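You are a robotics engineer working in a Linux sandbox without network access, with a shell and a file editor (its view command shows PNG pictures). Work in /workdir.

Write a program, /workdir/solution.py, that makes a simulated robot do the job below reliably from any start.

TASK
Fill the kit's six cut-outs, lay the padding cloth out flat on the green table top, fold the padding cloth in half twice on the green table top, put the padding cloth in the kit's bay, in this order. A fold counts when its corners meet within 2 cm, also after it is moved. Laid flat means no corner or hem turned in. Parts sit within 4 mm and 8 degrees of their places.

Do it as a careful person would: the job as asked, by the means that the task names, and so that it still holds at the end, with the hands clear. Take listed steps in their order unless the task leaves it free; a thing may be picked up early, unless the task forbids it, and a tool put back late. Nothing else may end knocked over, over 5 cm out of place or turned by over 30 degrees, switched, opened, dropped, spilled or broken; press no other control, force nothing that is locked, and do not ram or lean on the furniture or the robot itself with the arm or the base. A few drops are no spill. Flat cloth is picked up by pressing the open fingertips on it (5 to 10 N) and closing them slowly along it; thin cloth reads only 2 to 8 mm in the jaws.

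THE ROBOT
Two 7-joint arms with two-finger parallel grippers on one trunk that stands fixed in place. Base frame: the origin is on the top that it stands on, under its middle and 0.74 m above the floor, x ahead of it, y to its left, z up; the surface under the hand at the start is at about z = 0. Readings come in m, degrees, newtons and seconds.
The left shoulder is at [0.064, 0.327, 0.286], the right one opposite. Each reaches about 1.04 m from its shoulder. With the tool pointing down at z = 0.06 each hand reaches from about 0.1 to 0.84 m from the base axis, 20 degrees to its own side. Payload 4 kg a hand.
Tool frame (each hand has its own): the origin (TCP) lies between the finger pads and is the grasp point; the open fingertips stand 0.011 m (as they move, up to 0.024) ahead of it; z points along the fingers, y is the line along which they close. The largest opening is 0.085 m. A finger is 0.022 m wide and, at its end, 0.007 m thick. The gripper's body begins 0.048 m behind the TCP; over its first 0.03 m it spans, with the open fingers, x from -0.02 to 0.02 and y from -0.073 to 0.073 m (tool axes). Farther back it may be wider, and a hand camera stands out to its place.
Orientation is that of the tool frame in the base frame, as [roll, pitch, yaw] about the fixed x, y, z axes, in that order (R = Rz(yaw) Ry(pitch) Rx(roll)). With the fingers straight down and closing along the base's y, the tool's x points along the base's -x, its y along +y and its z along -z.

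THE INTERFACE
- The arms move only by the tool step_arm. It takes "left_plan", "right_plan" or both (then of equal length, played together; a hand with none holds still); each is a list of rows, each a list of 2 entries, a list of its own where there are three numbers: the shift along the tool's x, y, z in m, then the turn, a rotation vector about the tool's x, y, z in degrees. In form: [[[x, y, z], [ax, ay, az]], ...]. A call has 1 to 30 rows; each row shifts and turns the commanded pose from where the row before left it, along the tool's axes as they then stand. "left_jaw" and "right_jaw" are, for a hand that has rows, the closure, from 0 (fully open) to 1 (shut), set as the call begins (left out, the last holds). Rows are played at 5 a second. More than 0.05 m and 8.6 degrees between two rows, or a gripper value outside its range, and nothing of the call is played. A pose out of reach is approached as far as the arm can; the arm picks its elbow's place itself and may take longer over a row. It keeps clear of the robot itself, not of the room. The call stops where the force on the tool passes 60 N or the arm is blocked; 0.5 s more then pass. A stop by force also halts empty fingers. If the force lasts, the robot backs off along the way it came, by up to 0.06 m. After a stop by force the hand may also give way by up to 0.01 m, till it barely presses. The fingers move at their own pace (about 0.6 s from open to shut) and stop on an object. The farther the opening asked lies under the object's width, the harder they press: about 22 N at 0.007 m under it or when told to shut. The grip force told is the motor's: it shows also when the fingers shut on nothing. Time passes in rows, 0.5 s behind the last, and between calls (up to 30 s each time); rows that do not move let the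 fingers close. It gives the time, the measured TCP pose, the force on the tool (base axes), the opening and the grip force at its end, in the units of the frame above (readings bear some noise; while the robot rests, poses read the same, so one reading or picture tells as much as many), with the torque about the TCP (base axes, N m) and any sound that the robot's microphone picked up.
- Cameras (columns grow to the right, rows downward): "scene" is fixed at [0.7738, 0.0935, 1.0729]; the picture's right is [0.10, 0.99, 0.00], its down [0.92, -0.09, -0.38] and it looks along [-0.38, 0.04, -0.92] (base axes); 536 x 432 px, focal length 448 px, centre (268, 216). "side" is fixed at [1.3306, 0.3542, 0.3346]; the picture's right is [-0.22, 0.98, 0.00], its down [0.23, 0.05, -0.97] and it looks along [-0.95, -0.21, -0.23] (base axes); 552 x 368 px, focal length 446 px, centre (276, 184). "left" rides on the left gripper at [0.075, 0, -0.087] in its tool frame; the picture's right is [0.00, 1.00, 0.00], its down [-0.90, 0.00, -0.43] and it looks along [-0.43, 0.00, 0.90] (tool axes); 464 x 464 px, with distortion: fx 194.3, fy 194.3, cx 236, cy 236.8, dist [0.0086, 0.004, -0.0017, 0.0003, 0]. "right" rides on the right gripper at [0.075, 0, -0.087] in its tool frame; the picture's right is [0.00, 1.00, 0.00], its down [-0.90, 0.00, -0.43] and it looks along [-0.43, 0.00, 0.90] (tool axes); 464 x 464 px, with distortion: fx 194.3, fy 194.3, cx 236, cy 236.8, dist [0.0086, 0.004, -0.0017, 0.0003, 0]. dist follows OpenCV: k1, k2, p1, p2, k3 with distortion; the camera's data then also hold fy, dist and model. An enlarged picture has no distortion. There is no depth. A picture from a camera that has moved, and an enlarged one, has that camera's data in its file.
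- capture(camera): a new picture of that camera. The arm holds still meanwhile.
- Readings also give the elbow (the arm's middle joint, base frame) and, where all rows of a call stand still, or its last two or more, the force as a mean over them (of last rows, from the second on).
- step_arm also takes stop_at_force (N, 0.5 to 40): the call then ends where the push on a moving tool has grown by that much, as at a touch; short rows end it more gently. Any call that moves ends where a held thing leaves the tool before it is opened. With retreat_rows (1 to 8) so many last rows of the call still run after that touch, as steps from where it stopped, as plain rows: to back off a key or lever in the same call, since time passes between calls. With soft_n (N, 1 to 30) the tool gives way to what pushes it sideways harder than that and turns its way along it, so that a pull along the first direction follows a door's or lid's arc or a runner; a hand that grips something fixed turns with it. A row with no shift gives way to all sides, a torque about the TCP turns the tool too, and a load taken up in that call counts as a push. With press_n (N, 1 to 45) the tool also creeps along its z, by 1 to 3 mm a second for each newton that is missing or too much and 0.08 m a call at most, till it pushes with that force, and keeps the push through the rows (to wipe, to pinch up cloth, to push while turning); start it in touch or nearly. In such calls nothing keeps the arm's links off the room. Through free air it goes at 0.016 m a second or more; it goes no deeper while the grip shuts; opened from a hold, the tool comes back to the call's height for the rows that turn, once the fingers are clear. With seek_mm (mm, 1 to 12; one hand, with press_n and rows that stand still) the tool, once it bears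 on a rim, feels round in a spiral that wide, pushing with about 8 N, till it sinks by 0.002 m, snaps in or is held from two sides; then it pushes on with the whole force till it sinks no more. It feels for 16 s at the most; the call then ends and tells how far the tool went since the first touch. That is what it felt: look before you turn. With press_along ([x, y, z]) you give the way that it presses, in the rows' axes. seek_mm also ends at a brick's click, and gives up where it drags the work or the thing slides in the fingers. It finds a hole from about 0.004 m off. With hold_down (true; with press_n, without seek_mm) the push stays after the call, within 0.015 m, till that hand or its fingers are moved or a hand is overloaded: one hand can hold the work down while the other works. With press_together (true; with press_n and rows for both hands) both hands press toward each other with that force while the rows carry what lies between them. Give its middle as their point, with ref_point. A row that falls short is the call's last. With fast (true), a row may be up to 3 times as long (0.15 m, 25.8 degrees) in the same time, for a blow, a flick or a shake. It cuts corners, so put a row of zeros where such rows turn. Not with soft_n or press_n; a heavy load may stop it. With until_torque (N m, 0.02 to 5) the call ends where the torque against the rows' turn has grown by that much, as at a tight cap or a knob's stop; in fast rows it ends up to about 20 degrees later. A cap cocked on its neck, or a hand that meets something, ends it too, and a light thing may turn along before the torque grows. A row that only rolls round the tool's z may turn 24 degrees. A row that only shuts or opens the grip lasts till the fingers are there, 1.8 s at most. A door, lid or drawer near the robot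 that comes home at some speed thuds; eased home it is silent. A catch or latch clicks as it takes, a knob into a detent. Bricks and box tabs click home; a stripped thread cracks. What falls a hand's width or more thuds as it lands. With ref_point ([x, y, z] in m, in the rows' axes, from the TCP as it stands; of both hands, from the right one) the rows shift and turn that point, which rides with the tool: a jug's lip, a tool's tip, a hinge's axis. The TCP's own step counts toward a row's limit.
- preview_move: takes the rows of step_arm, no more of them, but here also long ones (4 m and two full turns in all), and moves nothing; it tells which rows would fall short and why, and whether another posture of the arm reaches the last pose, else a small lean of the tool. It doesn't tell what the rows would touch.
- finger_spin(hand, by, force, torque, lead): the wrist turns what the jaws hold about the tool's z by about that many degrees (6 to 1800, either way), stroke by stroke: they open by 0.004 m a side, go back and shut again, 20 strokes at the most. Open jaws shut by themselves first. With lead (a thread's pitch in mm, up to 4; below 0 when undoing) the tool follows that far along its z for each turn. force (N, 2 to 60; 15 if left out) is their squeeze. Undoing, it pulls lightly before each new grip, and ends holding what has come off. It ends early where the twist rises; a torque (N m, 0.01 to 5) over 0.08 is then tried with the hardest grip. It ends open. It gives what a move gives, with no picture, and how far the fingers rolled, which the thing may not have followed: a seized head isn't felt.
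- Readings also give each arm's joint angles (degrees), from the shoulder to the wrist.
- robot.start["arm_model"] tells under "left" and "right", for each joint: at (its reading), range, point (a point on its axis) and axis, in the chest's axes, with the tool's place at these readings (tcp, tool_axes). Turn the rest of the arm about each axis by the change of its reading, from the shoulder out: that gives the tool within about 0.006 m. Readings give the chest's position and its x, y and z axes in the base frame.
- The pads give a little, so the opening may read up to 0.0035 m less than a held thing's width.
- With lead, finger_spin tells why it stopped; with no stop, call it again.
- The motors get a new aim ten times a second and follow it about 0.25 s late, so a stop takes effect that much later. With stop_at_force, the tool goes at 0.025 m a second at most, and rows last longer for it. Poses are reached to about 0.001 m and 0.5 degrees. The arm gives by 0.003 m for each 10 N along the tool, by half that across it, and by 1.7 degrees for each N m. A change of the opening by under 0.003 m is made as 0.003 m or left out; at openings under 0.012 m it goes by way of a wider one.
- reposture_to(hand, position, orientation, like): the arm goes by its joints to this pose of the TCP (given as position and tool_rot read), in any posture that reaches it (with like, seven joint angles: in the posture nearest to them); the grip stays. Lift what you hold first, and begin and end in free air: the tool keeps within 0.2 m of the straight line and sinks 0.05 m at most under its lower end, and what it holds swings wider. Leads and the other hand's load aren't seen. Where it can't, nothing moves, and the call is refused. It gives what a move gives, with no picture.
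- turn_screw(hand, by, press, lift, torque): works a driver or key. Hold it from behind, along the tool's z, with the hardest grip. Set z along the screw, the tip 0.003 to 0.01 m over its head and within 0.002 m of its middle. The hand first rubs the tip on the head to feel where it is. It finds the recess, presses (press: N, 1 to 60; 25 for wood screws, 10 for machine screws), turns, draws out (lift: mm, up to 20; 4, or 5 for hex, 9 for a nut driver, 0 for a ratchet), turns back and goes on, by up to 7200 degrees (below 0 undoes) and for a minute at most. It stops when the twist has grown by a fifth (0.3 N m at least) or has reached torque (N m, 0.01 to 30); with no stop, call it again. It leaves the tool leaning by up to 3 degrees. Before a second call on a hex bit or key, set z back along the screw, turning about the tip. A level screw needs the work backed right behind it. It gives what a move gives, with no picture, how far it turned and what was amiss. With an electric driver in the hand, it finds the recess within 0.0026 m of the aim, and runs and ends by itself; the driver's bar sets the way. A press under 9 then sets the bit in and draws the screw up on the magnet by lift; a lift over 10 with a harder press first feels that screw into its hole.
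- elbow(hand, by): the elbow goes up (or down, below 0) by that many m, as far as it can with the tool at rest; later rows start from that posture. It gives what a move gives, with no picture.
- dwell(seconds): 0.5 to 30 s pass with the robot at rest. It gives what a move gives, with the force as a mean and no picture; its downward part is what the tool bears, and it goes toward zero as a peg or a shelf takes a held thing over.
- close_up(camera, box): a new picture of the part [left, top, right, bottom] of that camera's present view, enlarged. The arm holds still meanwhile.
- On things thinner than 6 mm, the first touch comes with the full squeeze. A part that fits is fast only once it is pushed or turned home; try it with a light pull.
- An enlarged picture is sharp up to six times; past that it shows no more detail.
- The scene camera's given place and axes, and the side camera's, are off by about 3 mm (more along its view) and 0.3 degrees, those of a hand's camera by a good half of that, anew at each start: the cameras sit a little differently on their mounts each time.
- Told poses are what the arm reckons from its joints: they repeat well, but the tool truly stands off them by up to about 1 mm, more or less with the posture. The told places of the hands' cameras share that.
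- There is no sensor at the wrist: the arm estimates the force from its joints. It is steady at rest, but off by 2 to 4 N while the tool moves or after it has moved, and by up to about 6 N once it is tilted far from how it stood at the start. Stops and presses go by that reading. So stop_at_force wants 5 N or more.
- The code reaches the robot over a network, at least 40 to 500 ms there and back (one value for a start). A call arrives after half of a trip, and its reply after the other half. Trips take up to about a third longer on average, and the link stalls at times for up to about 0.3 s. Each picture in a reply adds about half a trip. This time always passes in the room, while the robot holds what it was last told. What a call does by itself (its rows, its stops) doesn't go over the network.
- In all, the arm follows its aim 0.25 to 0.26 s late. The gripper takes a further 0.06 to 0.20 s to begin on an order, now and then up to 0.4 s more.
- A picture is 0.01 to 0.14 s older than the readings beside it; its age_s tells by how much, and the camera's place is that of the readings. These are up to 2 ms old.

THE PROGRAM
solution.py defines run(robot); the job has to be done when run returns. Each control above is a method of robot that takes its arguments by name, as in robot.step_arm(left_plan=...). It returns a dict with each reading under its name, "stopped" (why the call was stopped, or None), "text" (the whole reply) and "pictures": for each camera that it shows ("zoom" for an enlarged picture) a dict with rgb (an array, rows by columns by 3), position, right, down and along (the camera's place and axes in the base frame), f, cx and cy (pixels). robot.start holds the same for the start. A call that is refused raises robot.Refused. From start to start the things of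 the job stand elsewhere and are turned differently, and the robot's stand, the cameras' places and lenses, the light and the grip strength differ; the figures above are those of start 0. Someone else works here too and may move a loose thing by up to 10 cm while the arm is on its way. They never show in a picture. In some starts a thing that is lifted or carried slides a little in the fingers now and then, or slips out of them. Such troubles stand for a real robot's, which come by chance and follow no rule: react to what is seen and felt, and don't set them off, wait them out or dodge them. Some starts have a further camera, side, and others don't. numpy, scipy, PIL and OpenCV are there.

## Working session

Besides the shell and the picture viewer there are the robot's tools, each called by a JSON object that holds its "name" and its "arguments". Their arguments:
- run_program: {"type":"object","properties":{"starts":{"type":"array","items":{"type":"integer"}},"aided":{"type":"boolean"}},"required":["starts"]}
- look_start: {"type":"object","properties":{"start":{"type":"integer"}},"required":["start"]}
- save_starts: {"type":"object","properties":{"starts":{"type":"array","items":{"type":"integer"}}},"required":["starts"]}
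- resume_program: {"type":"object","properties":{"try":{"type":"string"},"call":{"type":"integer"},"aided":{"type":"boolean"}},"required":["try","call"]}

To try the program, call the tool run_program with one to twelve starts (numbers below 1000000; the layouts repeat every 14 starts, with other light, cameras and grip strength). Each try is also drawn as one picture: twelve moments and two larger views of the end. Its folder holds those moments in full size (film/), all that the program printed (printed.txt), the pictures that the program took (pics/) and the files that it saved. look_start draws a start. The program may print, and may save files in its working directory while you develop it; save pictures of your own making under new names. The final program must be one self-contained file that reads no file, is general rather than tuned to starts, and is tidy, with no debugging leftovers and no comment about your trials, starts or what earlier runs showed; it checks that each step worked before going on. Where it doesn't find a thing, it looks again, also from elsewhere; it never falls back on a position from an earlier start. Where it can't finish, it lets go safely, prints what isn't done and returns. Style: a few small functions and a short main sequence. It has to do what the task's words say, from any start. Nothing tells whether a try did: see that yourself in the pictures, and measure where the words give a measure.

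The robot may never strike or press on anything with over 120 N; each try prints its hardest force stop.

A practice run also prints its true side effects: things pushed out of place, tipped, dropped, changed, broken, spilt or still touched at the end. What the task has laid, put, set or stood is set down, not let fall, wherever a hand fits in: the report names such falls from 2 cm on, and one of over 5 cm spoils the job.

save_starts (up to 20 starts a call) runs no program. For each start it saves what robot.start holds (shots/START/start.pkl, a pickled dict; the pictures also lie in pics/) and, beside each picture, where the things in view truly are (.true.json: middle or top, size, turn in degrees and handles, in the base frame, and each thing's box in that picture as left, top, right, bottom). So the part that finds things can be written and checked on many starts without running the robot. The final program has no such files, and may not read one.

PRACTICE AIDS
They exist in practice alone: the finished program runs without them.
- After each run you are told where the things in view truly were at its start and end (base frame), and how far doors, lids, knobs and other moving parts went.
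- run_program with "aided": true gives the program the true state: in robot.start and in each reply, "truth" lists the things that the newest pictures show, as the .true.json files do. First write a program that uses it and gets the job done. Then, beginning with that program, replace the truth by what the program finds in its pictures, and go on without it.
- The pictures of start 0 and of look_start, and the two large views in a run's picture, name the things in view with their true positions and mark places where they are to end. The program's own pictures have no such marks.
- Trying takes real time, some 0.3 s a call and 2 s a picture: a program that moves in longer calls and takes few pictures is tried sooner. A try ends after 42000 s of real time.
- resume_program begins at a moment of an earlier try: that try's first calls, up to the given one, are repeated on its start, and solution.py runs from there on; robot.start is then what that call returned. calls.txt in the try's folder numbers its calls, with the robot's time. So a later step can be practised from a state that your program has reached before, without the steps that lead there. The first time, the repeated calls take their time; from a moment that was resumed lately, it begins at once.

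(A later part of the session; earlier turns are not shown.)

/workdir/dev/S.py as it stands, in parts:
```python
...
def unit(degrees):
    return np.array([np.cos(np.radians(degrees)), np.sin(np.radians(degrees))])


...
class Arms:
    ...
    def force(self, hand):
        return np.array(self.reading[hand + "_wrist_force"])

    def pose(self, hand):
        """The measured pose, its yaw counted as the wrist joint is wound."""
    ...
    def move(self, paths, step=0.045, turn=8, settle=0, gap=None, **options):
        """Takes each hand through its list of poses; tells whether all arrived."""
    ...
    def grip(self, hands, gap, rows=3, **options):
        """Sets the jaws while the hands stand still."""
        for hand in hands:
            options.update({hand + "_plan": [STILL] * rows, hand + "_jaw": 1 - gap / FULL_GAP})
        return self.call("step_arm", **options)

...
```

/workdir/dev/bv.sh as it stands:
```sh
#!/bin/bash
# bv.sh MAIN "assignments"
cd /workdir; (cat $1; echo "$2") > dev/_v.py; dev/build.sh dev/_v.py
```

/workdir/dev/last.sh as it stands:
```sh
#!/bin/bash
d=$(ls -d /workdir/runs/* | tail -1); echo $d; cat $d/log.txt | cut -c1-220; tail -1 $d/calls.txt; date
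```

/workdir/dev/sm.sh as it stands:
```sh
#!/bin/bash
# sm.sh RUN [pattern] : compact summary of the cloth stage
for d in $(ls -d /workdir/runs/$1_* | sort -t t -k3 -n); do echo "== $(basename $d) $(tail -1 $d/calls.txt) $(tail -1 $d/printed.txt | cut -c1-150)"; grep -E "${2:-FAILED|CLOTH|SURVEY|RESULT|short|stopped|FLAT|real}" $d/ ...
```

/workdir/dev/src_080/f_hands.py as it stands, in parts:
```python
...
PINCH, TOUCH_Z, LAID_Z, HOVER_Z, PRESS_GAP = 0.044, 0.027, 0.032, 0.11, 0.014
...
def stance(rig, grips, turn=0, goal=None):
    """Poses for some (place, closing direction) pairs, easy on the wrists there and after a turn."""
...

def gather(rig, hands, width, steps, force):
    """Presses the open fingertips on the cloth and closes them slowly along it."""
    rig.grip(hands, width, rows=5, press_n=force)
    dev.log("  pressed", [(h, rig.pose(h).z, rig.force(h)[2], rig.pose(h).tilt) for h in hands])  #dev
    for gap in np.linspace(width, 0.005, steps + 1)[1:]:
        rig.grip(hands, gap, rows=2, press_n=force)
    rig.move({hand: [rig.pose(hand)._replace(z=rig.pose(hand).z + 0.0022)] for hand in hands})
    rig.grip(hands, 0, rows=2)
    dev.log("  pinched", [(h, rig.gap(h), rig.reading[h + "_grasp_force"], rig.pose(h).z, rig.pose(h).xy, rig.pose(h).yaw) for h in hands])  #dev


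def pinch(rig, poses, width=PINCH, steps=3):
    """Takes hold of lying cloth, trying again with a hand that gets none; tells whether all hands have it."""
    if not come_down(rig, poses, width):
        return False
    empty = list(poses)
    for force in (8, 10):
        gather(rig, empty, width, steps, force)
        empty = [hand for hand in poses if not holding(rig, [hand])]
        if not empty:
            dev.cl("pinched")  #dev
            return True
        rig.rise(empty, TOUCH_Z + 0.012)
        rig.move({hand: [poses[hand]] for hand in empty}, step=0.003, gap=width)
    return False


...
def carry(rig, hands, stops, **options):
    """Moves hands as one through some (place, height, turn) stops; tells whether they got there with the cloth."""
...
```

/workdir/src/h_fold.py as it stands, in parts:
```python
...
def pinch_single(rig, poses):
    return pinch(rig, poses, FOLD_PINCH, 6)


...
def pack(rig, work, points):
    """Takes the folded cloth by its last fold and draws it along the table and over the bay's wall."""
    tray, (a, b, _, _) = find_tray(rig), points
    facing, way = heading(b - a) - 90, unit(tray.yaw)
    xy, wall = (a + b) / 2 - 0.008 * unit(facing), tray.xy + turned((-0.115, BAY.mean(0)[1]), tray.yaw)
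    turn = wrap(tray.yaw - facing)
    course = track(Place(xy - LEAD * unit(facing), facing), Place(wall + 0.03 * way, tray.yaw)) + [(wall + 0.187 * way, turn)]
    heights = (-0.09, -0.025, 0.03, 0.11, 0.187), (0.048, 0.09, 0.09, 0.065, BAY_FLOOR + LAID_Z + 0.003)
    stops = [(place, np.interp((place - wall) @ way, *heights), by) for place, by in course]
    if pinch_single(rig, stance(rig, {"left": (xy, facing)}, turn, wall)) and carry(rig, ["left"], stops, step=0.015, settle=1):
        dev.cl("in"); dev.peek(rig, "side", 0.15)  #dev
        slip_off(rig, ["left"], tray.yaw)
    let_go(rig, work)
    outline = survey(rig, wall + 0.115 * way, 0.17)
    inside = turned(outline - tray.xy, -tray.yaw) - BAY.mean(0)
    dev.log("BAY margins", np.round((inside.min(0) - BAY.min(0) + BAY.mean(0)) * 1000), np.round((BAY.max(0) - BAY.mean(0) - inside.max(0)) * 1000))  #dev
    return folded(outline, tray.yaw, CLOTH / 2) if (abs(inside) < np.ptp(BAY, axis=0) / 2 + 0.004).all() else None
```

{"name": "resume_program", "arguments": {"try": "083_start12", "call": 547, "aided": true}}

```text
start 12: the program ran to its end; ended at 1114 s after 31 calls; force stops 0; side effects: none; picture: runs/085_start12/film.png
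truly, at the start (base frame, m): lashing coil middle [0.582, 0.028, 0.013], turned 34.0 degrees; small cam buckle middle [0.339, 0.238, 0.01], turned -117.0 degrees; edge guard middle [0.484, 0.169, 0.018], turned 58.0 degrees; lashing coil middle [0.416, 0.09, 0.013], turned 34.0 degrees; small cam buckle middle [0.384, -0.038, 0.01], turned 72.0 degrees; edge guard middle [0.272, 0.083, 0.018], turned -133.0 degrees; padding cloth middle [0.203, -0.084, 0.022], its own corners [[0.136, -0.167, 0.007], [0.233, -0.132, 0.001], [0.299, -0.092, 0.001], [0.157, -0.015, 0.001]], 21% lying open; green table top top [0.276, 0.163, 0.0], turned 45.0 degrees; kit's bay top [0.54, 0.365, 0.004], turned 45.0 degrees; leaflet middle [0.383, 0.561, 0.133], turned 41.0 degrees; kit tray middle [0.594, 0.311, 0.012], turned 45.0 degrees
truly, at the end (base frame, m): lashing coil middle [0.647, 0.165, 0.029], turned 19.0 degrees; small cam buckle middle [0.698, 0.216, 0.026], turned 45.0 degrees; edge guard middle [0.746, 0.264, 0.034], turned 45.0 degrees; lashing coil middle [0.598, 0.214, 0.029], turned 19.0 degrees; small cam buckle middle [0.649, 0.265, 0.026], turned 45.0 degrees; edge guard middle [0.697, 0.311, 0.034], turned 45.0 degrees; padding cloth middle [0.535, 0.361, 0.008], its own corners [[0.43, 0.363, 0.02], [0.432, 0.357, 0.005], [0.429, 0.358, 0.011], [0.427, 0.361, 0.013]], 26% lying open; green table top top [0.276, 0.163, 0.0], turned 45.0 degrees; kit's bay top [0.54, 0.365, 0.004], turned 45.0 degrees; leaflet middle [0.383, 0.561, 0.133], turned 41.0 degrees; kit tray middle [0.594, 0.311, 0.012], turned 45.0 degrees
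```

```bash
cd /workdir && dev/last.sh; ROW=1 python3 dev/vw.py 4 420 cloth,peek $(basename $(ls -d runs/* | tail -1))
```

```text
/workdir/runs/085_start12
 1069 [[0.3719 0.1016] [0.256 -0.0074] [0.3683 -0.1246] [0.4872 -0.0135]]
 1069   # before (175 -342 15) (180 -341 1) (177 -345 6) (174 -344 9) open 0.26 top 0.017 sides [15 7 4 6] diag [10 10]
 1069 0.022 0.5 0.038 8 0 1
 1078   # pressed (175 -342 15) (180 -341 1) (177 -345 6) (174 -344 9) open 0.26 top 0.018 sides [15 7 4 6] diag [10 10]
 1078 [[0.3169 0.0438] 0.0251 223.3 [-0.2701  0.4325]]
 1084 [[31.9 25.9] [26.4 26.4] [20.9 26.7] [14.3 26.9] [6.8 26.8]]
 1092   # pinched (175 -341 15) (180 -341 1) (177 -344 6) (175 -343 9) open 0.25 top 0.021 sides [15 6 4 6] diag [10 10]
 1092 0.0064
 1102   # in (559 -49 21) (559 -54 5) (556 -50 11) (558 -47 13) open 0.24 top 0.027 sides [17 7 4 8] diag [10 10]
 1102 0.004
 1105   # released (561 -47 20) (558 -53 5) (556 -50 11) (557 -47 13) open 0.26 top 0.022 sides [16 7 4 8] diag [10 10]
 1113 BAY margins [22. 17.] [28. 23.]
 1113 RESULT fold2 max 16
 1113   # folded (561 -47 20) (558 -53 5) (556 -50 11) (557 -47 13) open 0.26 top 0.022 sides [16 7 4 8] diag [10 10]
 1113 CHECK excess [3. 8. 7. 5.] astray 3 missing [1 5 2 4] calls 31
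578 1113.4 s close_up
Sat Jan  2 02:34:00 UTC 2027
```

View /workdir/dev/m1.png

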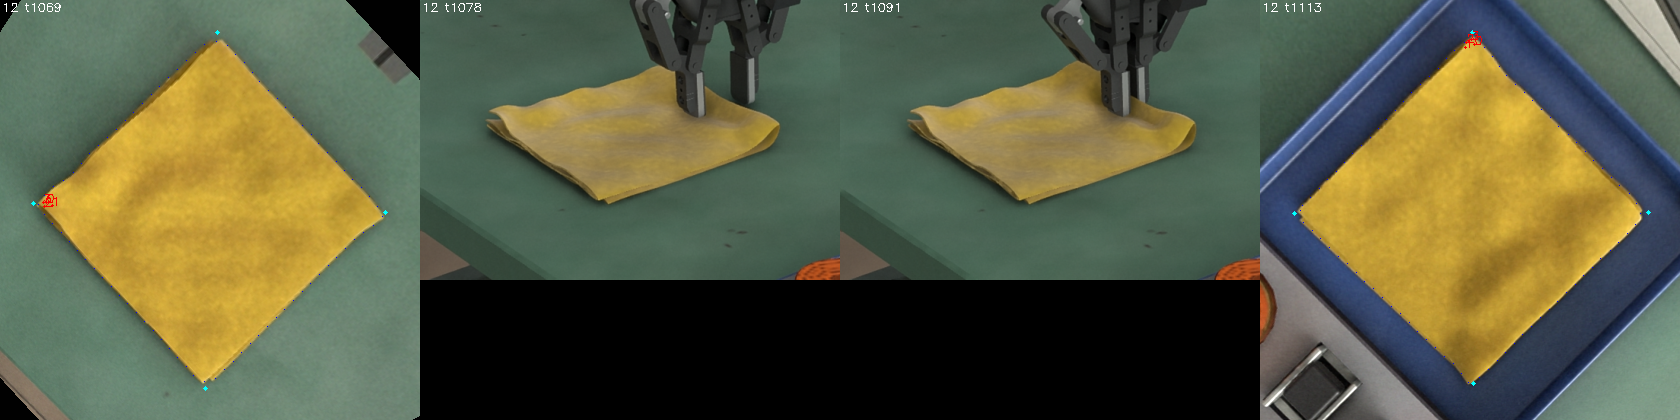

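```bash
cd /workdir && python3 - <<'E'
p='src/f_hands.py'; s=open(p).read()
a=s.index('def gather('); b=s.index('    rig.move({hand: [rig.pose(hand)._replace(z=rig.pose(hand).z + 0.0022)]')
s=s[:a]+'''def gather(rig, hands, width, steps, force, pinned=0):
    """Presses the open fingertips on the cloth and closes them slowly along it; the one that lies the way pinned stays put."""
    rig.grip(hands, width, rows=5, press_n=force)
    dev.log("  pressed", [(h, rig.pose(h).z, rig.force(h)[2], rig.pose(h).tilt) for h in hands])  #dev
    starts = {hand: rig.pose(hand).xy for hand in hands}
    for gap in np.linspace(width, 0.005, steps + 1)[1:]:
        rig.move({hand: [rig.pose(hand)._replace(xy=xy + (width - gap) / 2 * pinned)] for hand, xy in starts.items()},
                 settle=1, gap=gap, press_n=force)
'''+s[b:]
s=s.replace("def pinch(rig, poses, width=PINCH, steps=3):","def pinch(rig, poses, width=PINCH, steps=3, pinned=0):").replace("gather(rig, empty, width, steps, force)","gather(rig, empty, width, steps, force, pinned)")
open(p,'w').write(s)
p='src/h_fold.py'; s=open(p).read()
s=s.replace("xy, wall = (a + b) / 2 - 0.008 * unit(facing),","xy, wall = (a + b) / 2 - 0.003 * unit(facing),")
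s=s.replace("wall + 0.187 * way","wall + 0.179 * way").replace("0.11, 0.187)","0.11, 0.179)")
s=s.replace('''    if pinch_single(rig, stance(rig, {"left": (xy, facing)}, turn, wall)) and carry(''','''    poses = stance(rig, {"left": (xy, facing)}, turn, wall)
    if pinch(rig, poses, 0.038, 5, pinned=-unit(facing)) and carry(''')
open(p,'w').write(s)
E
dev/bv.sh dev/x0.py "dev.LIMIT[0]=1500"
```

```text
(no output)
```

{"name": "run_program", "arguments": {"starts": [0,1,2,3,4,5,6,7,8,9,10,13], "aided": true}}

```text
start 0: the program ran to its end; ended at 1668 s after 746 calls; force stops 0; side effects: none; picture: runs/086_start0/film.png
truly, at the start (base frame, m): lashing coil middle [0.396, -0.081, 0.013], turned -134.0 degrees; small cam buckle middle [0.424, 0.202, 0.01], turned -72.0 degrees; edge guard middle [0.487, 0.149, 0.018], turned -156.0 degrees; lashing coil middle [0.497, -0.009, 0.013], turned 40.0 degrees; small cam buckle middle [0.368, 0.095, 0.01], turned 47.0 degrees; edge guard middle [0.283, 0.094, 0.018], turned -145.0 degrees; padding cloth middle [0.198, -0.143, 0.019], its own corners [[0.172, -0.244, 0.007], [0.242, -0.173, 0.002], [0.282, -0.114, 0.001], [0.143, -0.093, 0.002]], 21% lying open; green table top top [0.276, 0.163, 0.0], turned 45.0 degrees; kit's bay top [0.54, 0.365, 0.004], turned 45.0 degrees; leaflet middle [0.362, 0.521, 0.133], turned 42.0 degrees; kit tray middle [0.594, 0.311, 0.012], turned 45.0 degrees
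truly, at the end (base frame, m): lashing coil middle [0.599, 0.214, 0.029], turned -134.0 degrees; small cam buckle middle [0.65, 0.264, 0.026], turned 45.0 degrees; edge guard middle [0.746, 0.265, 0.034], turned 45.0 degrees; lashing coil middle [0.647, 0.166, 0.029], turned 25.0 degrees; small cam buckle middle [0.698, 0.217, 0.026], turned 45.0 degrees; edge guard middle [0.698, 0.313, 0.034], turned 45.0 degrees; padding cloth middle [0.312, 0.038, 0.005], its own corners [[0.28, -0.183, 0.009], [0.463, 0.053, 0.005], [0.233, 0.243, 0.001], [0.406, 0.024, 0.007]], 53% lying open; green table top top [0.276, 0.163, 0.0], turned 45.0 degrees; kit's bay top [0.54, 0.365, 0.004], turned 45.0 degrees; leaflet middle [0.362, 0.521, 0.133], turned 42.0 degrees; kit tray middle [0.594, 0.311, 0.012], turned 45.0 degrees
Stopped because dev time limit. Not done: spreading, folding and packing the cloth.

start 1: the program ran to its end; ended at 923 s after 517 calls; force stops 0; side effects: none; picture: runs/086_start1/film.png
truly, at the start (base frame, m): lashing coil middle [0.487, 0.115, 0.013], turned -172.0 degrees; small cam buckle middle [0.365, 0.107, 0.01], turned 15.0 degrees; edge guard middle [0.468, -0.074, 0.018], turned -124.0 degrees; lashing coil middle [0.368, 0.233, 0.013], turned 60.0 degrees; small cam buckle middle [0.398, 0.024, 0.01], turned 176.0 degrees; edge guard middle [0.591, 0.073, 0.018], turned -91.0 degrees; padding cloth middle [0.121, -0.167, 0.022], its own corners [[0.09, -0.264, 0.007], [0.153, -0.201, 0.002], [0.199, -0.129, 0.001], [0.06, -0.129, 0.001]], 19% lying open; green table top top [0.276, 0.163, 0.0], turned 45.0 degrees; kit's bay top [0.54, 0.365, 0.004], turned 45.0 degrees; leaflet middle [0.347, 0.513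, 0.133], turned 50.0 degrees; kit tray middle [0.594, 0.311, 0.012], turned 45.0 degrees
truly, at the end (base frame, m): lashing coil middle [0.598, 0.214, 0.029], turned 158.0 degrees; small cam buckle middle [0.649, 0.265, 0.026], turned 45.0 degrees; edge guard middle [0.698, 0.313, 0.034], turned 45.0 degrees; lashing coil middle [0.646, 0.165, 0.029], turned 34.0 degrees; small cam buckle middle [0.697, 0.216, 0.026], turned 45.0 degrees; edge guard middle [0.747, 0.265, 0.034], turned 45.0 degrees; padding cloth middle [0.536, 0.365, 0.008], its own corners [[0.43, 0.366, 0.013], [0.431, 0.363, 0.014], [0.434, 0.37, 0.005], [0.431, 0.363, 0.005]], 26% lying open; green table top top [0.276, 0.163, 0.0], turned 45.0 degrees; kit's bay top [0.54, 0.365, 0.004], turned 45.0 degrees; leaflet middle [0.347, 0.513, 0.133], turned 50.0 degrees; kit tray middle [0.594, 0.311, 0.012], turned 45.0 degrees

start 2: the program ran to its end; ended at 1764 s after 884 calls; force stops 0; side effects: none; picture: runs/086_start2/film.png
truly, at the start (base frame, m): lashing coil middle [0.272, -0.099, 0.013], turned 132.0 degrees; small cam buckle middle [0.404, 0.258, 0.01], turned -103.0 degrees; edge guard middle [0.597, 0.06, 0.018], turned 175.0 degrees; lashing coil middle [0.449, 0.038, 0.013], turned 61.0 degrees; small cam buckle middle [0.395, 0.136, 0.01], turned -174.0 degrees; edge guard middle [0.478, -0.057, 0.018], turned -68.0 degrees; padding cloth middle [0.146, -0.069, 0.023], its own corners [[0.087, -0.166, 0.008], [0.177, -0.104, 0.009], [0.257, -0.032, 0.001], [0.088, -0.024, 0.001]], 24% lying open; green table top top [0.276, 0.163, 0.0], turned 45.0 degrees; kit's bay top [0.54, 0.365, 0.004], turned 45.0 degrees; leaflet middle [0.323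, 0.475, 0.133], turned 44.0 degrees; kit tray middle [0.594, 0.311, 0.012], turned 45.0 degrees
truly, at the end (base frame, m): lashing coil middle [0.598, 0.214, 0.029], turned 147.0 degrees; small cam buckle middle [0.697, 0.217, 0.026], turned 45.0 degrees; edge guard middle [0.746, 0.265, 0.034], turned 45.0 degrees; lashing coil middle [0.647, 0.166, 0.029], turned 46.0 degrees; small cam buckle middle [0.65, 0.265, 0.026], turned 45.0 degrees; edge guard middle [0.698, 0.313, 0.034], turned 45.0 degrees; padding cloth middle [0.532, 0.369, 0.008], its own corners [[0.428, 0.373, 0.005], [0.427, 0.368, 0.009], [0.426, 0.365, 0.011], [0.428, 0.366, 0.013]], 27% lying open; green table top top [0.276, 0.163, 0.0], turned 45.0 degrees; kit's bay top [0.54, 0.365, 0.004], turned 45.0 degrees; leaflet middle [0.323, 0.475, 0.133], turned 44.0 degrees; kit tray middle [0.594, 0.311, 0.012], turned 45.0 degrees

start 3: the program ran to its end; ended at 882 s after 450 calls; force stops 0; side effects: none; picture: runs/086_start3/film.png
truly, at the start (base frame, m): lashing coil middle [0.368, 0.213, 0.013], turned -141.0 degrees; small cam buckle middle [0.326, 0.369, 0.01], turned 124.0 degrees; edge guard middle [0.485, 0.094, 0.018], turned -43.0 degrees; lashing coil middle [0.118, 0.136, 0.013], turned 160.0 degrees; small cam buckle middle [0.196, 0.33, 0.01], turned -97.0 degrees; edge guard middle [0.476, 0.227, 0.018], turned 156.0 degrees; padding cloth middle [0.261, -0.113, 0.018], its own corners [[0.325, -0.204, 0.004], [0.312, -0.101, 0.001], [0.286, -0.021, 0.001], [0.169, -0.121, 0.002]], 22% lying open; green table top top [0.18, 0.21, 0.0], turned 90.0 degrees; kit's bay top [0.224, 0.54, 0.004], turned 90.0 degrees; kit tray middle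 [0.3, 0.54, 0.012], turned 90.0 degrees
truly, at the end (base frame, m): lashing coil middle [0.441, 0.474, 0.029], turned -155.0 degrees; small cam buckle middle [0.372, 0.546, 0.026], turned 90.0 degrees; edge guard middle [0.372, 0.614, 0.034], turned 90.0 degrees; lashing coil middle [0.372, 0.475, 0.029], turned -156.0 degrees; small cam buckle middle [0.44, 0.546, 0.026], turned 90.0 degrees; edge guard middle [0.439, 0.614, 0.034], turned 90.0 degrees; padding cloth middle [0.224, 0.544, 0.008], its own corners [[0.149, 0.471, 0.006], [0.151, 0.471, 0.007], [0.155, 0.461, 0.008], [0.157, 0.464, 0.01]], 26% lying open; green table top top [0.18, 0.21, 0.0], turned 90.0 degrees; kit's bay top [0.224, 0.54, 0.004], turned 90.0 degrees; kit tray middle [0.3, 0.54, 0.012], turned 90.0 degrees

start 4: the program ran to its end; ended at 454 s after 289 calls; force stops 0; side effects: none; picture: runs/086_start4/film.png
truly, at the start (base frame, m): lashing coil middle [0.509, 0.104, 0.013], turned 129.0 degrees; small cam buckle middle [0.34, 0.132, 0.01], turned -16.0 degrees; edge guard middle [0.486, -0.018, 0.018], turned 13.0 degrees; lashing coil middle [0.379, 0.256, 0.013], turned -100.0 degrees; small cam buckle middle [0.436, 0.079, 0.01], turned -143.0 degrees; edge guard middle [0.334, 0.036, 0.018], turned 63.0 degrees; padding cloth middle [0.167, -0.138, 0.021], its own corners [[0.11, -0.229, 0.006], [0.203, -0.184, 0.001], [0.263, -0.138, 0.001], [0.111, -0.067, 0.001]], 22% lying open; green table top top [0.276, 0.163, 0.0], turned 45.0 degrees; kit's bay top [0.54, 0.365, 0.004], turned 45.0 degrees; kit tray middle [0.594, 0.311, 0.012], turned 45.0 degrees; leaflet middle [0.396, 0.585, 0.133], turned 41.0 degrees
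truly, at the end (base frame, m): lashing coil middle [0.598, 0.215, 0.029], turned 54.0 degrees; small cam buckle middle [0.365, -0.095, 0.01], turned 45.0 degrees; edge guard middle [0.486, -0.018, 0.018], turned 13.0 degrees; lashing coil middle [0.647, 0.165, 0.029], turned -144.0 degrees; small cam buckle middle [0.698, 0.218, 0.026], turned 45.0 degrees; edge guard middle [0.334, 0.036, 0.018], turned 63.0 degrees; padding cloth middle [0.167, -0.138, 0.021], its own corners [[0.11, -0.229, 0.006], [0.203, -0.184, 0.001], [0.263, -0.138, 0.001], [0.111, -0.067, 0.001]], 22% lying open; green table top top [0.276, 0.163, 0.0], turned 45.0 degrees; kit's bay top [0.54, 0.365, 0.004], turned 45.0 degrees; leaflet middle [0.396, 0.585, 0.133], turned 41.0 degrees; kit tray middle [0.594, 0.311, 0.012], turned 45.0 degrees
Stopped because a buckle could not be seated. Not done: filling the cut-outs; spreading, folding and packing the cloth.

start 5: the program ran to its end; ended at 1694 s after 769 calls; force stops 1, the hardest at 107 N; side effects: none; picture: runs/086_start5/film.png
truly, at the start (base frame, m): lashing coil middle [0.341, -0.062, 0.013], turned -38.0 degrees; small cam buckle middle [0.601, 0.069, 0.01], turned -159.0 degrees; edge guard middle [0.186, 0.062, 0.018], turned -162.0 degrees; lashing coil middle [0.351, 0.047, 0.013], turned -44.0 degrees; small cam buckle middle [0.403, 0.187, 0.01], turned -38.0 degrees; edge guard middle [0.447, 0.035, 0.018], turned 69.0 degrees; padding cloth middle [0.12, -0.141, 0.019], its own corners [[0.095, -0.249, 0.005], [0.162, -0.186, 0.002], [0.2, -0.114, 0.001], [0.063, -0.093, 0.001]], 23% lying open; green table top top [0.276, 0.163, 0.0], turned 45.0 degrees; kit's bay top [0.54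, 0.365, 0.004], turned 45.0 degrees; leaflet middle [0.346, 0.546, 0.133], turned 43.0 degrees; kit tray middle [0.594, 0.311, 0.012], turned 45.0 degrees
truly, at the end (base frame, m): lashing coil middle [0.599, 0.214, 0.029], turned -38.0 degrees; small cam buckle middle [0.649, 0.264, 0.026], turned 45.0 degrees; edge guard middle [0.698, 0.313, 0.034], turned 44.0 degrees; lashing coil middle [0.647, 0.166, 0.029], turned -44.0 degrees; small cam buckle middle [0.698, 0.217, 0.026], turned 44.0 degrees; edge guard middle [0.746, 0.265, 0.034], turned 44.0 degrees; padding cloth middle [0.332, 0.093, 0.002], its own corners [[0.112, 0.104, 0.009], [0.325, -0.109, 0.016], [0.549, 0.089, 0.007], [0.344, 0.29, 0.009]], 98% lying open; green table top top [0.276, 0.163, 0.0], turned 45.0 degrees; kit's bay top [0.54, 0.365, 0.004], turned 45.0 degrees; leaflet middle [0.346, 0.546, 0.133], turned 43.0 degrees; kit tray middle [0.594, 0.311, 0.012], turned 45.0 degrees
Stopped because dev time limit. Not done: spreading, folding and packing the cloth.

start 6: the program ran to its end; ended at 396 s after 216 calls; force stops 0; side effects: none; picture: runs/086_start6/film.png
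truly, at the start (base frame, m): lashing coil middle [0.355, 0.203, 0.013], turned -131.0 degrees; small cam buckle middle [0.214, 0.258, 0.01], turned -112.0 degrees; edge guard middle [0.213, 0.154, 0.018], turned -160.0 degrees; lashing coil middle [0.459, 0.156, 0.013], turned 172.0 degrees; small cam buckle middle [0.32, 0.302, 0.01], turned 117.0 degrees; edge guard middle [0.236, 0.348, 0.018], turned 94.0 degrees; padding cloth middle [0.34, -0.082, 0.018], its own corners [[0.393, -0.167, 0.01], [0.397, -0.079, 0.001], [0.371, 0.002, 0.001], [0.249, -0.101, 0.001]], 23% lying open; green table top top [0.18, 0.21, 0.0], turned 90.0 degrees; kit's bay top [0.224, 0.54, 0.004], turned 90.0 degrees; kit tray middle [0.3, 0.54, 0.012], turned 90.0 degrees
truly, at the end (base frame, m): lashing coil middle [0.372, 0.474, 0.029], turned -86.0 degrees; small cam buckle middle [0.372, 0.545, 0.026], turned 90.0 degrees; edge guard middle [0.213, 0.154, 0.018], turned -160.0 degrees; lashing coil middle [0.44, 0.474, 0.029], turned -171.0 degrees; small cam buckle middle [0.44, 0.546, 0.026], turned 90.0 degrees; edge guard middle [0.236, 0.348, 0.018], turned 94.0 degrees; padding cloth middle [0.34, -0.082, 0.018], its own corners [[0.393, -0.167, 0.01], [0.397, -0.079, 0.001], [0.371, 0.002, 0.001], [0.249, -0.101, 0.001]], 23% lying open; green table top top [0.18, 0.21, 0.0], turned 90.0 degrees; kit's bay top [0.224, 0.54, 0.004], turned 90.0 degrees; kit tray middle [0.3, 0.54, 0.012], turned 90.0 degrees
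Stopped because no loose buckle was found. Not done: filling the cut-outs; spreading, folding and packing the cloth.

start 7: the program ran to its end; ended at 942 s after 509 calls; force stops 0; side effects: none; picture: runs/086_start7/film.png
truly, at the start (base frame, m): lashing coil middle [0.572, 0.062, 0.013], turned 118.0 degrees; small cam buckle middle [0.273, 0.035, 0.01], turned -6.0 degrees; edge guard middle [0.44, 0.181, 0.018], turned 156.0 degrees; lashing coil middle [0.367, 0.122, 0.013], turned 69.0 degrees; small cam buckle middle [0.36, -0.013, 0.01], turned -59.0 degrees; edge guard middle [0.467, 0.093, 0.018], turned 22.0 degrees; padding cloth middle [0.186, -0.1, 0.019], its own corners [[0.198, -0.21, 0.009], [0.24, -0.13, 0.001], [0.261, -0.043, 0.001], [0.109, -0.061, 0.002]], 23% lying open; green table top top [0.276, 0.163, 0.0], turned 45.0 degrees; kit's bay top [0.54, 0.365, 0.004], turned 45.0 degrees; leaflet middle [0.293, 0.488, 0.133], turned 52.0 degrees; kit tray middle [0.594, 0.311, 0.012], turned 45.0 degrees
truly, at the end (base frame, m): lashing coil middle [0.597, 0.214, 0.029], turned 57.0 degrees; small cam buckle middle [0.648, 0.264, 0.026], turned 45.0 degrees; edge guard middle [0.744, 0.264, 0.034], turned 45.0 degrees; lashing coil middle [0.645, 0.166, 0.029], turned -7.0 degrees; small cam buckle middle [0.697, 0.217, 0.026], turned 45.0 degrees; edge guard middle [0.698, 0.313, 0.034], turned 45.0 degrees; padding cloth middle [0.543, 0.365, 0.008], its own corners [[0.437, 0.357, 0.005], [0.437, 0.357, 0.007], [0.435, 0.36, 0.012], [0.442, 0.366, 0.005]], 26% lying open; green table top top [0.276, 0.163, 0.0], turned 45.0 degrees; kit's bay top [0.54, 0.365, 0.004], turned 45.0 degrees; leaflet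 middle [0.3, 0.488, 0.133], turned 53.0 degrees; kit tray middle [0.594, 0.311, 0.012], turned 45.0 degrees

start 8: the program ran to its end; ended at 554 s after 289 calls; force stops 0; side effects: none; picture: runs/086_start8/film.png
truly, at the start (base frame, m): lashing coil middle [0.463, 0.028, 0.013], turned 35.0 degrees; small cam buckle middle [0.4, 0.174, 0.01], turned -170.0 degrees; edge guard middle [0.5, 0.13, 0.018], turned -56.0 degrees; lashing coil middle [0.373, 0.075, 0.013], turned 145.0 degrees; small cam buckle middle [0.381, -0.042, 0.01], turned 111.0 degrees; edge guard middle [0.583, 0.091, 0.018], turned -56.0 degrees; padding cloth middle [0.136, -0.145, 0.019], its own corners [[0.139, -0.246, 0.006], [0.188, -0.146, 0.001], [0.203, -0.087, 0.012], [0.084, -0.097, 0.001]], 20% lying open; green table top top [0.276, 0.163, 0.0], turned 45.0 degrees; kit's bay top [0.54, 0.365, 0.004], turned 45.0 degrees; leaflet middle [0.317, 0.495, 0.133], turned 45.0 degrees; kit tray middle [0.594, 0.311, 0.012], turned 45.0 degrees
truly, at the end (base frame, m): lashing coil middle [0.646, 0.166, 0.029], turned 35.0 degrees; small cam buckle middle [0.308, -0.082, 0.01], turned 45.0 degrees; edge guard middle [0.5, 0.13, 0.018], turned -56.0 degrees; lashing coil middle [0.598, 0.215, 0.029], turned 85.0 degrees; small cam buckle middle [0.697, 0.215, 0.026], turned 45.0 degrees; edge guard middle [0.583, 0.091, 0.018], turned -56.0 degrees; padding cloth middle [0.136, -0.145, 0.019], its own corners [[0.139, -0.246, 0.006], [0.188, -0.146, 0.001], [0.203, -0.087, 0.012], [0.084, -0.097, 0.001]], 20% lying open; green table top top [0.276, 0.163, 0.0], turned 45.0 degrees; kit's bay top [0.54, 0.365, 0.004], turned 45.0 degrees;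 leaflet middle [0.317, 0.495, 0.133], turned 45.0 degrees; kit tray middle [0.594, 0.311, 0.012], turned 45.0 degrees
Stopped because a buckle could not be seated. Not done: filling the cut-outs; spreading, folding and packing the cloth.

start 9: the program ran to its end; ended at 1322 s after 659 calls; force stops 0; side effects: none; picture: runs/086_start9/film.png
truly, at the start (base frame, m): lashing coil middle [0.503, 0.079, 0.013], turned 40.0 degrees; small cam buckle middle [0.311, 0.114, 0.01], turned 154.0 degrees; edge guard middle [0.472, -0.031, 0.018], turned 153.0 degrees; lashing coil middle [0.284, 0.01, 0.013], turned 104.0 degrees; small cam buckle middle [0.399, -0.109, 0.01], turned -139.0 degrees; edge guard middle [0.481, 0.172, 0.018], turned 38.0 degrees; padding cloth middle [0.162, -0.167, 0.019], its own corners [[0.137, -0.269, 0.006], [0.202, -0.201, 0.001], [0.242, -0.104, 0.001], [0.064, -0.124, 0.001]], 25% lying open; green table top top [0.276, 0.163, 0.0], turned 45.0 degrees; kit's bay top [0.54, 0.365, 0.004], turned 45.0 degrees; kit tray middle [0.594, 0.311, 0.012], turned 45.0 degrees; leaflet middle [0.318, 0.511, 0.133], turned 49.0 degrees
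truly, at the end (base frame, m): lashing coil middle [0.646, 0.165, 0.029], turned 25.0 degrees; small cam buckle middle [0.649, 0.264, 0.026], turned 45.0 degrees; edge guard middle [0.697, 0.311, 0.034], turned 45.0 degrees; lashing coil middle [0.598, 0.213, 0.029], turned 105.0 degrees; small cam buckle middle [0.698, 0.216, 0.026], turned 45.0 degrees; edge guard middle [0.745, 0.264, 0.034], turned 45.0 degrees; padding cloth middle [0.541, 0.366, 0.009], its own corners [[0.43, 0.364, 0.01], [0.44, 0.354, 0.005], [0.44, 0.362, 0.005], [0.441, 0.363, 0.024]], 26% lying open; green table top top [0.276, 0.163, 0.0], turned 45.0 degrees; kit's bay top [0.54, 0.365, 0.004], turned 45.0 degrees; leaflet middle [0.318, 0.511, 0.133], turned 49.0 degrees; kit tray middle [0.594, 0.311, 0.012], turned 45.0 degrees

start 10: the program ran to its end; ended at 502 s after 313 calls; force stops 0; side effects: none; picture: runs/086_start10/film.png
truly, at the start (base frame, m): lashing coil middle [0.393, 0.048, 0.013], turned -27.0 degrees; small cam buckle middle [0.545, 0.123, 0.01], turned 92.0 degrees; edge guard middle [0.252, -0.107, 0.018], turned -47.0 degrees; lashing coil middle [0.171, 0.151, 0.013], turned -49.0 degrees; small cam buckle middle [0.336, 0.121, 0.01], turned -166.0 degrees; edge guard middle [0.43, 0.223, 0.018], turned -177.0 degrees; padding cloth middle [0.153, -0.123, 0.023], its own corners [[0.11, -0.205, 0.009], [0.194, -0.164, 0.001], [0.25, -0.079, 0.03], [0.088, -0.075, 0.003]], 22% lying open; green table top top [0.276, 0.163, 0.0], turned 45.0 degrees; kit's bay top [0.54, 0.365, 0.004], turned 45.0 degrees; leaflet middle [0.359, 0.525, 0.133], turned 47.0 degrees; kit tray middle [0.594, 0.311, 0.012], turned 45.0 degrees
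truly, at the end (base frame, m): lashing coil middle [0.65, 0.167, 0.029], turned -41.0 degrees; small cam buckle middle [0.701, 0.219, 0.026], turned 46.0 degrees; edge guard middle [0.252, -0.107, 0.018], turned -47.0 degrees; lashing coil middle [0.602, 0.216, 0.029], turned -48.0 degrees; small cam buckle middle [0.349, -0.015, 0.01], turned 45.0 degrees; edge guard middle [0.43, 0.223, 0.018], turned -177.0 degrees; padding cloth middle [0.153, -0.123, 0.023], its own corners [[0.11, -0.205, 0.009], [0.194, -0.164, 0.001], [0.25, -0.079, 0.03], [0.088, -0.075, 0.003]], 22% lying open; green table top top [0.276, 0.163, 0.0], turned 45.0 degrees; kit's bay top [0.542, 0.365, 0.004], turned 46.0 degrees; leaflet middle [0.359, 0.525, 0.133], turned 47.0 degrees; kit tray middle [0.596, 0.312, 0.012], turned 46.0 degrees
Stopped because a buckle could not be seated. Not done: filling the cut-outs; spreading, folding and packing the cloth.

start 13: the program ran to its end; ended at 1152 s after 546 calls; force stops 0; side effects: none; picture: runs/086_start13/film.png
truly, at the start (base frame, m): lashing coil middle [0.233, 0.25, 0.013], turned -151.0 degrees; small cam buckle middle [0.475, 0.165, 0.01], turned -175.0 degrees; edge guard middle [0.552, 0.05, 0.018], turned -114.0 degrees; lashing coil middle [0.566, 0.281, 0.013], turned -61.0 degrees; small cam buckle middle [0.467, 0.052, 0.01], turned -164.0 degrees; edge guard middle [0.382, 0.096, 0.018], turned -41.0 degrees; padding cloth middle [0.441, -0.08, 0.024], its own corners [[0.484, -0.185, 0.005], [0.497, -0.083, 0.001], [0.475, 0.017, 0.001], [0.378, -0.087, 0.001]], 20% lying open; green table top top [0.28, 0.21, 0.0], turned 90.0 degrees; kit's bay top [0.324, 0.54, 0.004], turned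 90.0 degrees; kit tray middle [0.4, 0.54, 0.012], turned 90.0 degrees; leaflet middle [0.09, 0.625, 0.133], turned 93.0 degrees
truly, at the end (base frame, m): lashing coil middle [0.472, 0.474, 0.029], turned -152.0 degrees; small cam buckle middle [0.471, 0.546, 0.026], turned 90.0 degrees; edge guard middle [0.54, 0.615, 0.034], turned 90.0 degrees; lashing coil middle [0.54, 0.474, 0.029], turned -63.0 degrees; small cam buckle middle [0.54, 0.545, 0.026], turned 89.0 degrees; edge guard middle [0.473, 0.614, 0.034], turned 90.0 degrees; padding cloth middle [0.317, 0.543, 0.008], its own corners [[0.239, 0.476, 0.008], [0.239, 0.484, 0.023], [0.239, 0.471, 0.017], [0.242, 0.472, 0.014]], 27% lying open; green table top top [0.28, 0.21, 0.0], turned 90.0 degrees; kit's bay top [0.324, 0.54, 0.004], turned 90.0 degrees; kit tray middle [0.4, 0.54, 0.012], turned 90.0 degrees
```

```bash
cd /workdir && dev/sm.sh 086 "FAILED|CLOTH|SURVEY|RESULT|CHECK|BAY|short|FLAT|END" 110
```

```text
== 086_start0 746 1667.8 s step_arm Stopped because dev time limit. Not done: spreading, folding and packing the cloth.
  302 CLOTH calls 160 [[0.3461 0.079 ] 45 [[ 0.4843 -0.1228] 135] [[0.594 0.312] 45]]
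  316   # SURVEY area 0.20 open 0.21 top 0.056 sides [100 71 141 154] diag [170 127]
  413   # SURVEY area 0.55 open 0.55 top 0.032 sides [287 312 232 249] diag [404 95]
  483   # SURVEY area 0.97 open 0.94 top 0.026 sides [306 278 293 302] diag [442 390]
  667   # SURVEY area 0.98 open 0.96 top 0.024 sides [297 281 299 293] diag [435 391]
  775   # SURVEY area 0.99 open 0.97 top 0.025 sides [315 308 297 299] diag [443 418]
  907   # SURVEY area 0.76 open 0.75 top 0.023 sides [161 296 290 298] diag [397 333]
 1004   # SURVEY area 0.55 open 0.55 top 0.029 sides [299 210 182 209] diag [360 110]
 1073   # SURVEY area 0.96 open 0.93 top 0.017 sides [294 308 295 287] diag [439 396]
 1182   # SURVEY area 0.96 open 0.94 top 0.019 sides [306 305 280 297] diag [439 399]
 1326   # SURVEY area 1.00 open 0.98 top 0.019 sides [307 308 293 284] diag [441 400]
 1507   # SURVEY area 0.98 open 0.97 top 0.02 sides [311 296 292 296] diag [445 398]
 1656 FAILED dev time limit
 1668 END real 2733
== 086_start1 517 922.7 s step_arm 
  318 CLOTH calls 210 [[0.3501 0.071 ] 45 [[ 0.4803 -0.1228] 135] [[0.594 0.312] 45]]
  332   # SURVEY area 0.18 open 0.19 top 0.057 sides [89 85 139 138] diag [174 118]
  450   # SURVEY area 0.49 open 0.5 top 0.02 sides [300 282 313 291] diag [430 32]
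  512   # SURVEY area 0.72 open 0.73 top 0.018 sides [291 149 313 290] diag [425 280]
  571   # SURVEY area 0.98 open 0.97 top 0.016 sides [310 307 289 312] diag [428 432]
  734   # FLAT calls 418 open 1 top 0.007 sides [313 314 315 311] diag [447 439]
  798 RESULT fold1 [5 6]
  798 CHECK excess [5. 4. 2. 1.] astray 4 missing [1 1 2 4] calls 448
  880 RESULT fold2 max 13
  880 CHECK excess [3. 7. 2. 6.] astray 2 missing [1 2 2 3] calls 490
  920 BAY margins [22. 22.] [27. 23.]
  920 RESULT fold2 max 12
  920 CHECK excess [2. 5. 3. 6.] astray 2 missing [1 1 2 3] calls 515
  923 END real 1654
== 086_start2 884 1763.7 s step_arm 
  612 CLOTH calls 353 [[0.3461 0.079 ] 45 [[ 0.4823 -0.1208] 135] [[0.597 0.312] 45]]
  627   # SURVEY area 0.22 open 0.24 top 0.071 sides [109 108 169 142] diag [217 120]
  717   # SURVEY area 0.50 open 0.51 top 0.029 sides [269 164 298 260] diag [414 148]
  779   # SURVEY area 0.97 open 0.98 top 0.016 sides [306 310 285 298] diag [433 415]
  981   # SURVEY area 0.98 open 0.98 top 0.016 sides [277 308 313 309] diag [426 427]
 1121   # SURVEY area 0.98 open 0.97 top 0.016 sides [314 314 275 300] diag [429 420]
 1262   # SURVEY area 0.98 open 0.96 top 0.017 sides [283 315 307 298] diag [424 426]
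 1420   # SURVEY area 0.59 open 0.59 top 0.036 sides [272 277 310 196] diag [114 371]
 1485   # SURVEY area 0.99 open 0.97 top 0.022 sides [301 308 301 301] diag [436 421]
 1554   # FLAT calls 785 open 1 top 0.013 sides [311 315 313 311] diag [442 442]
 1625 RESULT fold1 [4 13]
 1625 CHECK excess [2. 3. 4. 1.] astray 3 missing [1 0 3 5] calls 815
 1717 RESULT fold2 max 10
 1717 CHECK excess [2. 5. 3. 6.] astray 3 missing [1 1 4 2] calls 857
 1760 BAY margins [24. 25.] [27. 18.]
 1760 RESULT fold2 max 11
 1760 CHECK excess [2. 5. 3. 5.] astray 3 missing [1 1 4 3] calls 882
 1764 END real 2799
== 086_start3 450 882.1 s step_arm 
  172    short right 0.02617 [0.1462 0.3116 0.088 ] 199.6 at [  0.1653   0.3032   0.1038 199.6998   0.222   -0
  174    short right 0.0263 [0.146  0.3111 0.088 ] 199.6 at [  0.1652   0.3042   0.1046 199.5997   0.2555  -0.
  448 CLOTH calls 240 [[0.331 0.   ] 0 [[ 0.527 -0.045] 180] [[0.3   0.546] 90]]
  459   # SURVEY area 0.22 open 0.22 top 0.062 sides [104 84 154 177] diag [187 144]
  580   # SURVEY area 0.59 open 0.6 top 0.026 sides [302 305 182 301] diag [122 421]
  640   # SURVEY area 0.98 open 0.97 top 0.017 sides [312 315 313 289] diag [435 434]
  674   # FLAT calls 350 open 0.99 top 0.007 sides [312 315 314 313] diag [440 447]
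  736 RESULT fold1 [4 4]
  736 CHECK excess [-0.  2.  2.  1.] astray 4 missing [1 0 5 5] calls 380
  819 RESULT fold2 max 22
  819 CHECK excess [0. 3. 7. 6.] astray 6 missing [1 2 7 3] calls 422
  877 BAY margins [22. 15.] [24. 16.]
  877 RESULT fold2 max 12
  877 CHECK excess [5. 1. 4. 6.] astray 12 missing [17 2 3 4] calls 448
  882 END real 1501
== 086_start4 289 454.4 s step_arm Stopped because a buckle could not be seated. Not done: filling the cut-outs; spreading, folding and packing the cloth.
  450 FAILED a buckle could not be seated
  454 END real 416.9
== 086_start5 769 1693.8 s reposture_to Stopped because dev time limit. Not done: spreading, folding and packing the cloth.
  371 CLOTH calls 197 [[0.3461 0.079 ] 45 [[ 0.4823 -0.1208] 135] [[0.6   0.315] 45]]
  386   # SURVEY area 0.22 open 0.23 top 0.062 sides [92 81 139 159] diag [171 136]
  519   # SURVEY area 0.53 open 0.54 top 0.017 sides [309 278 314 306] diag [449 36]
  591   # SURVEY area 0.95 open 0.95 top 0.016 sides [290 277 288 306] diag [434 385]
  702   # SURVEY area 0.96 open 0.95 top 0.016 sides [282 281 301 290] diag [434 380]
  809   # SURVEY area 0.98 open 0.97 top 0.016 sides [292 278 299 304] diag [431 398]
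  820    short left 0.04867 [0.4874 0.0885 0.064 ] 94.97 at [ 0.4475  0.116   0.0598 93.3464  2.9052 -1.7341] 
  820    short right 0.04444 [0.2713 0.0697 0.062 ] 275 at [  0.3134   0.0666   0.076  268.0165   0.6056  -2.7
  910   # SURVEY area 0.98 open 0.97 top 0.017 sides [286 284 311 285] diag [440 382]
 1058   # SURVEY area 0.55 open 0.56 top 0.021 sides [291 298 297 252] diag [446 44]
 1126   # SURVEY area 0.97 open 0.96 top 0.022 sides [292 300 310 288] diag [440 399]
 1301   # SURVEY area 0.98 open 0.98 top 0.015 sides [294 300 303 283] diag [443 389]
 1477   # SURVEY area 0.98 open 0.97 top 0.016 sides [285 293 304 290] diag [442 384]
 1678 FAILED dev time limit
 1694 END real 2721
== 086_start6 216 395.4 s step_arm Stopped because no loose buckle was found. Not done: filling the cut-outs; spreading, folding and packing the cloth.
  379    short right 0.07664 [0.0393 0.2664 0.088 ] 207.8 at [  0.065    0.2091   0.132  206.2055   0.2307   1
  381    short right 0.1122 [0.065  0.2091 0.3   ] None at [  0.0652   0.2092   0.1878 206.0999   0.1338  -0.0
  391 FAILED no loose buckle was found
  395 END real 345.2
== 086_start7 509 941.5 s step_arm 
  390 CLOTH calls 239 [[0.3461 0.079 ] 45 [[ 0.4843 -0.1228] 135] [[0.597 0.315] 45]]
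  402   # SURVEY area 0.22 open 0.23 top 0.061 sides [91 89 153 174] diag [179 148]
  491   # SURVEY area 0.43 open 0.43 top 0.049 sides [234 298 267 198] diag [375 52]
  566   # SURVEY area 0.95 open 0.93 top 0.021 sides [302 279 285 291] diag [435 379]
  740   # FLAT calls 410 open 0.95 top 0.016 sides [308 307 304 309] diag [451 416]
  805 RESULT fold1 [13 16]
  805 CHECK excess [-3.  4. 15.  0.] astray 5 missing [4 0 5 5] calls 440
  892 RESULT fold2 max 26
  892 CHECK excess [2. 8. 7. 7.] astray 3 missing [1 1 3 2] calls 482
  938 BAY margins [20. 14.] [25. 23.]
  938 RESULT fold2 max 12
  938 CHECK excess [4. 9. 6. 8.] astray 2 missing [1 1 3 1] calls 507
  942 END real 1580
== 086_start8 289 554.0 s reposture_to Stopped because a buckle could not be seated. Not done: filling the cut-outs; spreading, folding and packing the cloth.
  544 FAILED a buckle could not be seated
  554 END real 473
== 086_start9 659 1321.8 s step_arm 
  322 CLOTH calls 187 [[0.3461 0.079 ] 45 [[ 0.4843 -0.1228] 135] [[0.594 0.312] 45]]
  336   # SURVEY area 0.25 open 0.25 top 0.058 sides [94 105 179 162] diag [196 158]
  468   # SURVEY area 0.49 open 0.5 top 0.018 sides [288 302 296 297] diag [434 10]
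  532   # SURVEY area 0.80 open 0.79 top 0.026 sides [273 309 287 192] diag [412 325]
  595   # SURVEY area 0.92 open 0.9 top 0.034 sides [272 306 312 303] diag [413 428]
  695   # SURVEY area 1.00 open 0.97 top 0.019 sides [304 316 301 299] diag [433 429]
  731   # FLAT calls 376 open 0.98 top 0.019 sides [305 314 316 304] diag [438 437]
  796 RESULT fold1 [14 15]
  796 CHECK excess [ 7.  4. 14. -0.] astray 7 missing [4 1 8 10] calls 406
  877 RESULT fold2 max 114
  877 CHECK excess [-0. -4. 40. 51.] astray 29 missing [2 1 2 44] calls 448
  889   # SURVEY area 0.29 open 0.3 top 0.028 sides [114 24 93 9] diag [98 110]
 1008   # SURVEY area 0.66 open 0.66 top 0.026 sides [249 197 273 308] diag [420 126]
 1075   # SURVEY area 0.98 open 0.98 top 0.015 sides [303 316 309 301] diag [444 424]
 1112   # FLAT calls 559 open 0.98 top 0.015 sides [315 313 308 304] diag [447 429]
 1189 RESULT fold1 [8 20]
 1189 CHECK excess [ 0.  5.  4. -3.] astray 5 missing [2 1 2 6] calls 589
 1272 RESULT fold2 max 19
 1272 CHECK excess [-2.  7. 17.  9.] astray 11 missing [8 1 3 14] calls 632
 1318 BAY margins [23. 10.] [26. 25.]
 1318 RESULT fold2 max 21
 1318 CHECK excess [ 0. 11. 14.  4.] astray 8 missing [10 3 2 10] calls 657
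 1322 END real 2668
== 086_start10 313 501.5 s reposture_to Stopped because a buckle could not be seated. Not done: filling the cut-outs; spreading, folding and packing the cloth.
  492 FAILED a buckle could not be seated
  502 END real 449.6
== 086_start13 546 1152.0 s step_arm 
  401 CLOTH calls 214 [[0.355 0.   ] 0 [[ 0.627 -0.045] 180] [[0.399 0.549] 90]]
  412   # SURVEY area 0.19 open 0.2 top 0.074 sides [103 102 142 144] diag [202 119]
  556   # SURVEY area 0.45 open 0.45 top 0.029 sides [268 294 262 203] diag [445 105]
  616   # SURVEY area 0.59 open 0.59 top 0.028 sides [274 309 275 181] diag [435 261]
  684   # SURVEY area 0.75 open 0.74 top 0.032 sides [288 298 183 282] diag [409 324]
  755   # SURVEY area 0.94 open 0.93 top 0.018 sides [263 287 303 291] diag [439 366]
  860   # SURVEY area 0.97 open 0.95 top 0.015 sides [307 298 303 304] diag [441 416]
  938   # FLAT calls 447 open 0.98 top 0.011 sides [311 308 308 312] diag [443 433]
 1010 RESULT fold1 [8 13]
 1010 CHECK excess [ 2.  1. 11.  3.] astray 6 missing [1 1 2 8] calls 477
 1097 RESULT fold2 max 17
 1097 CHECK excess [-1.  3.  9. 10.] astray 5 missing [1 2 5 7] calls 519
 1148 BAY margins [19. 24.] [23. 12.]
 1148 RESULT fold2 max 17
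 1148 CHECK excess [-1. 13.  9.  5.] astray 6 missing [1 9 4 4] calls 544
 1152 END real 2143
```

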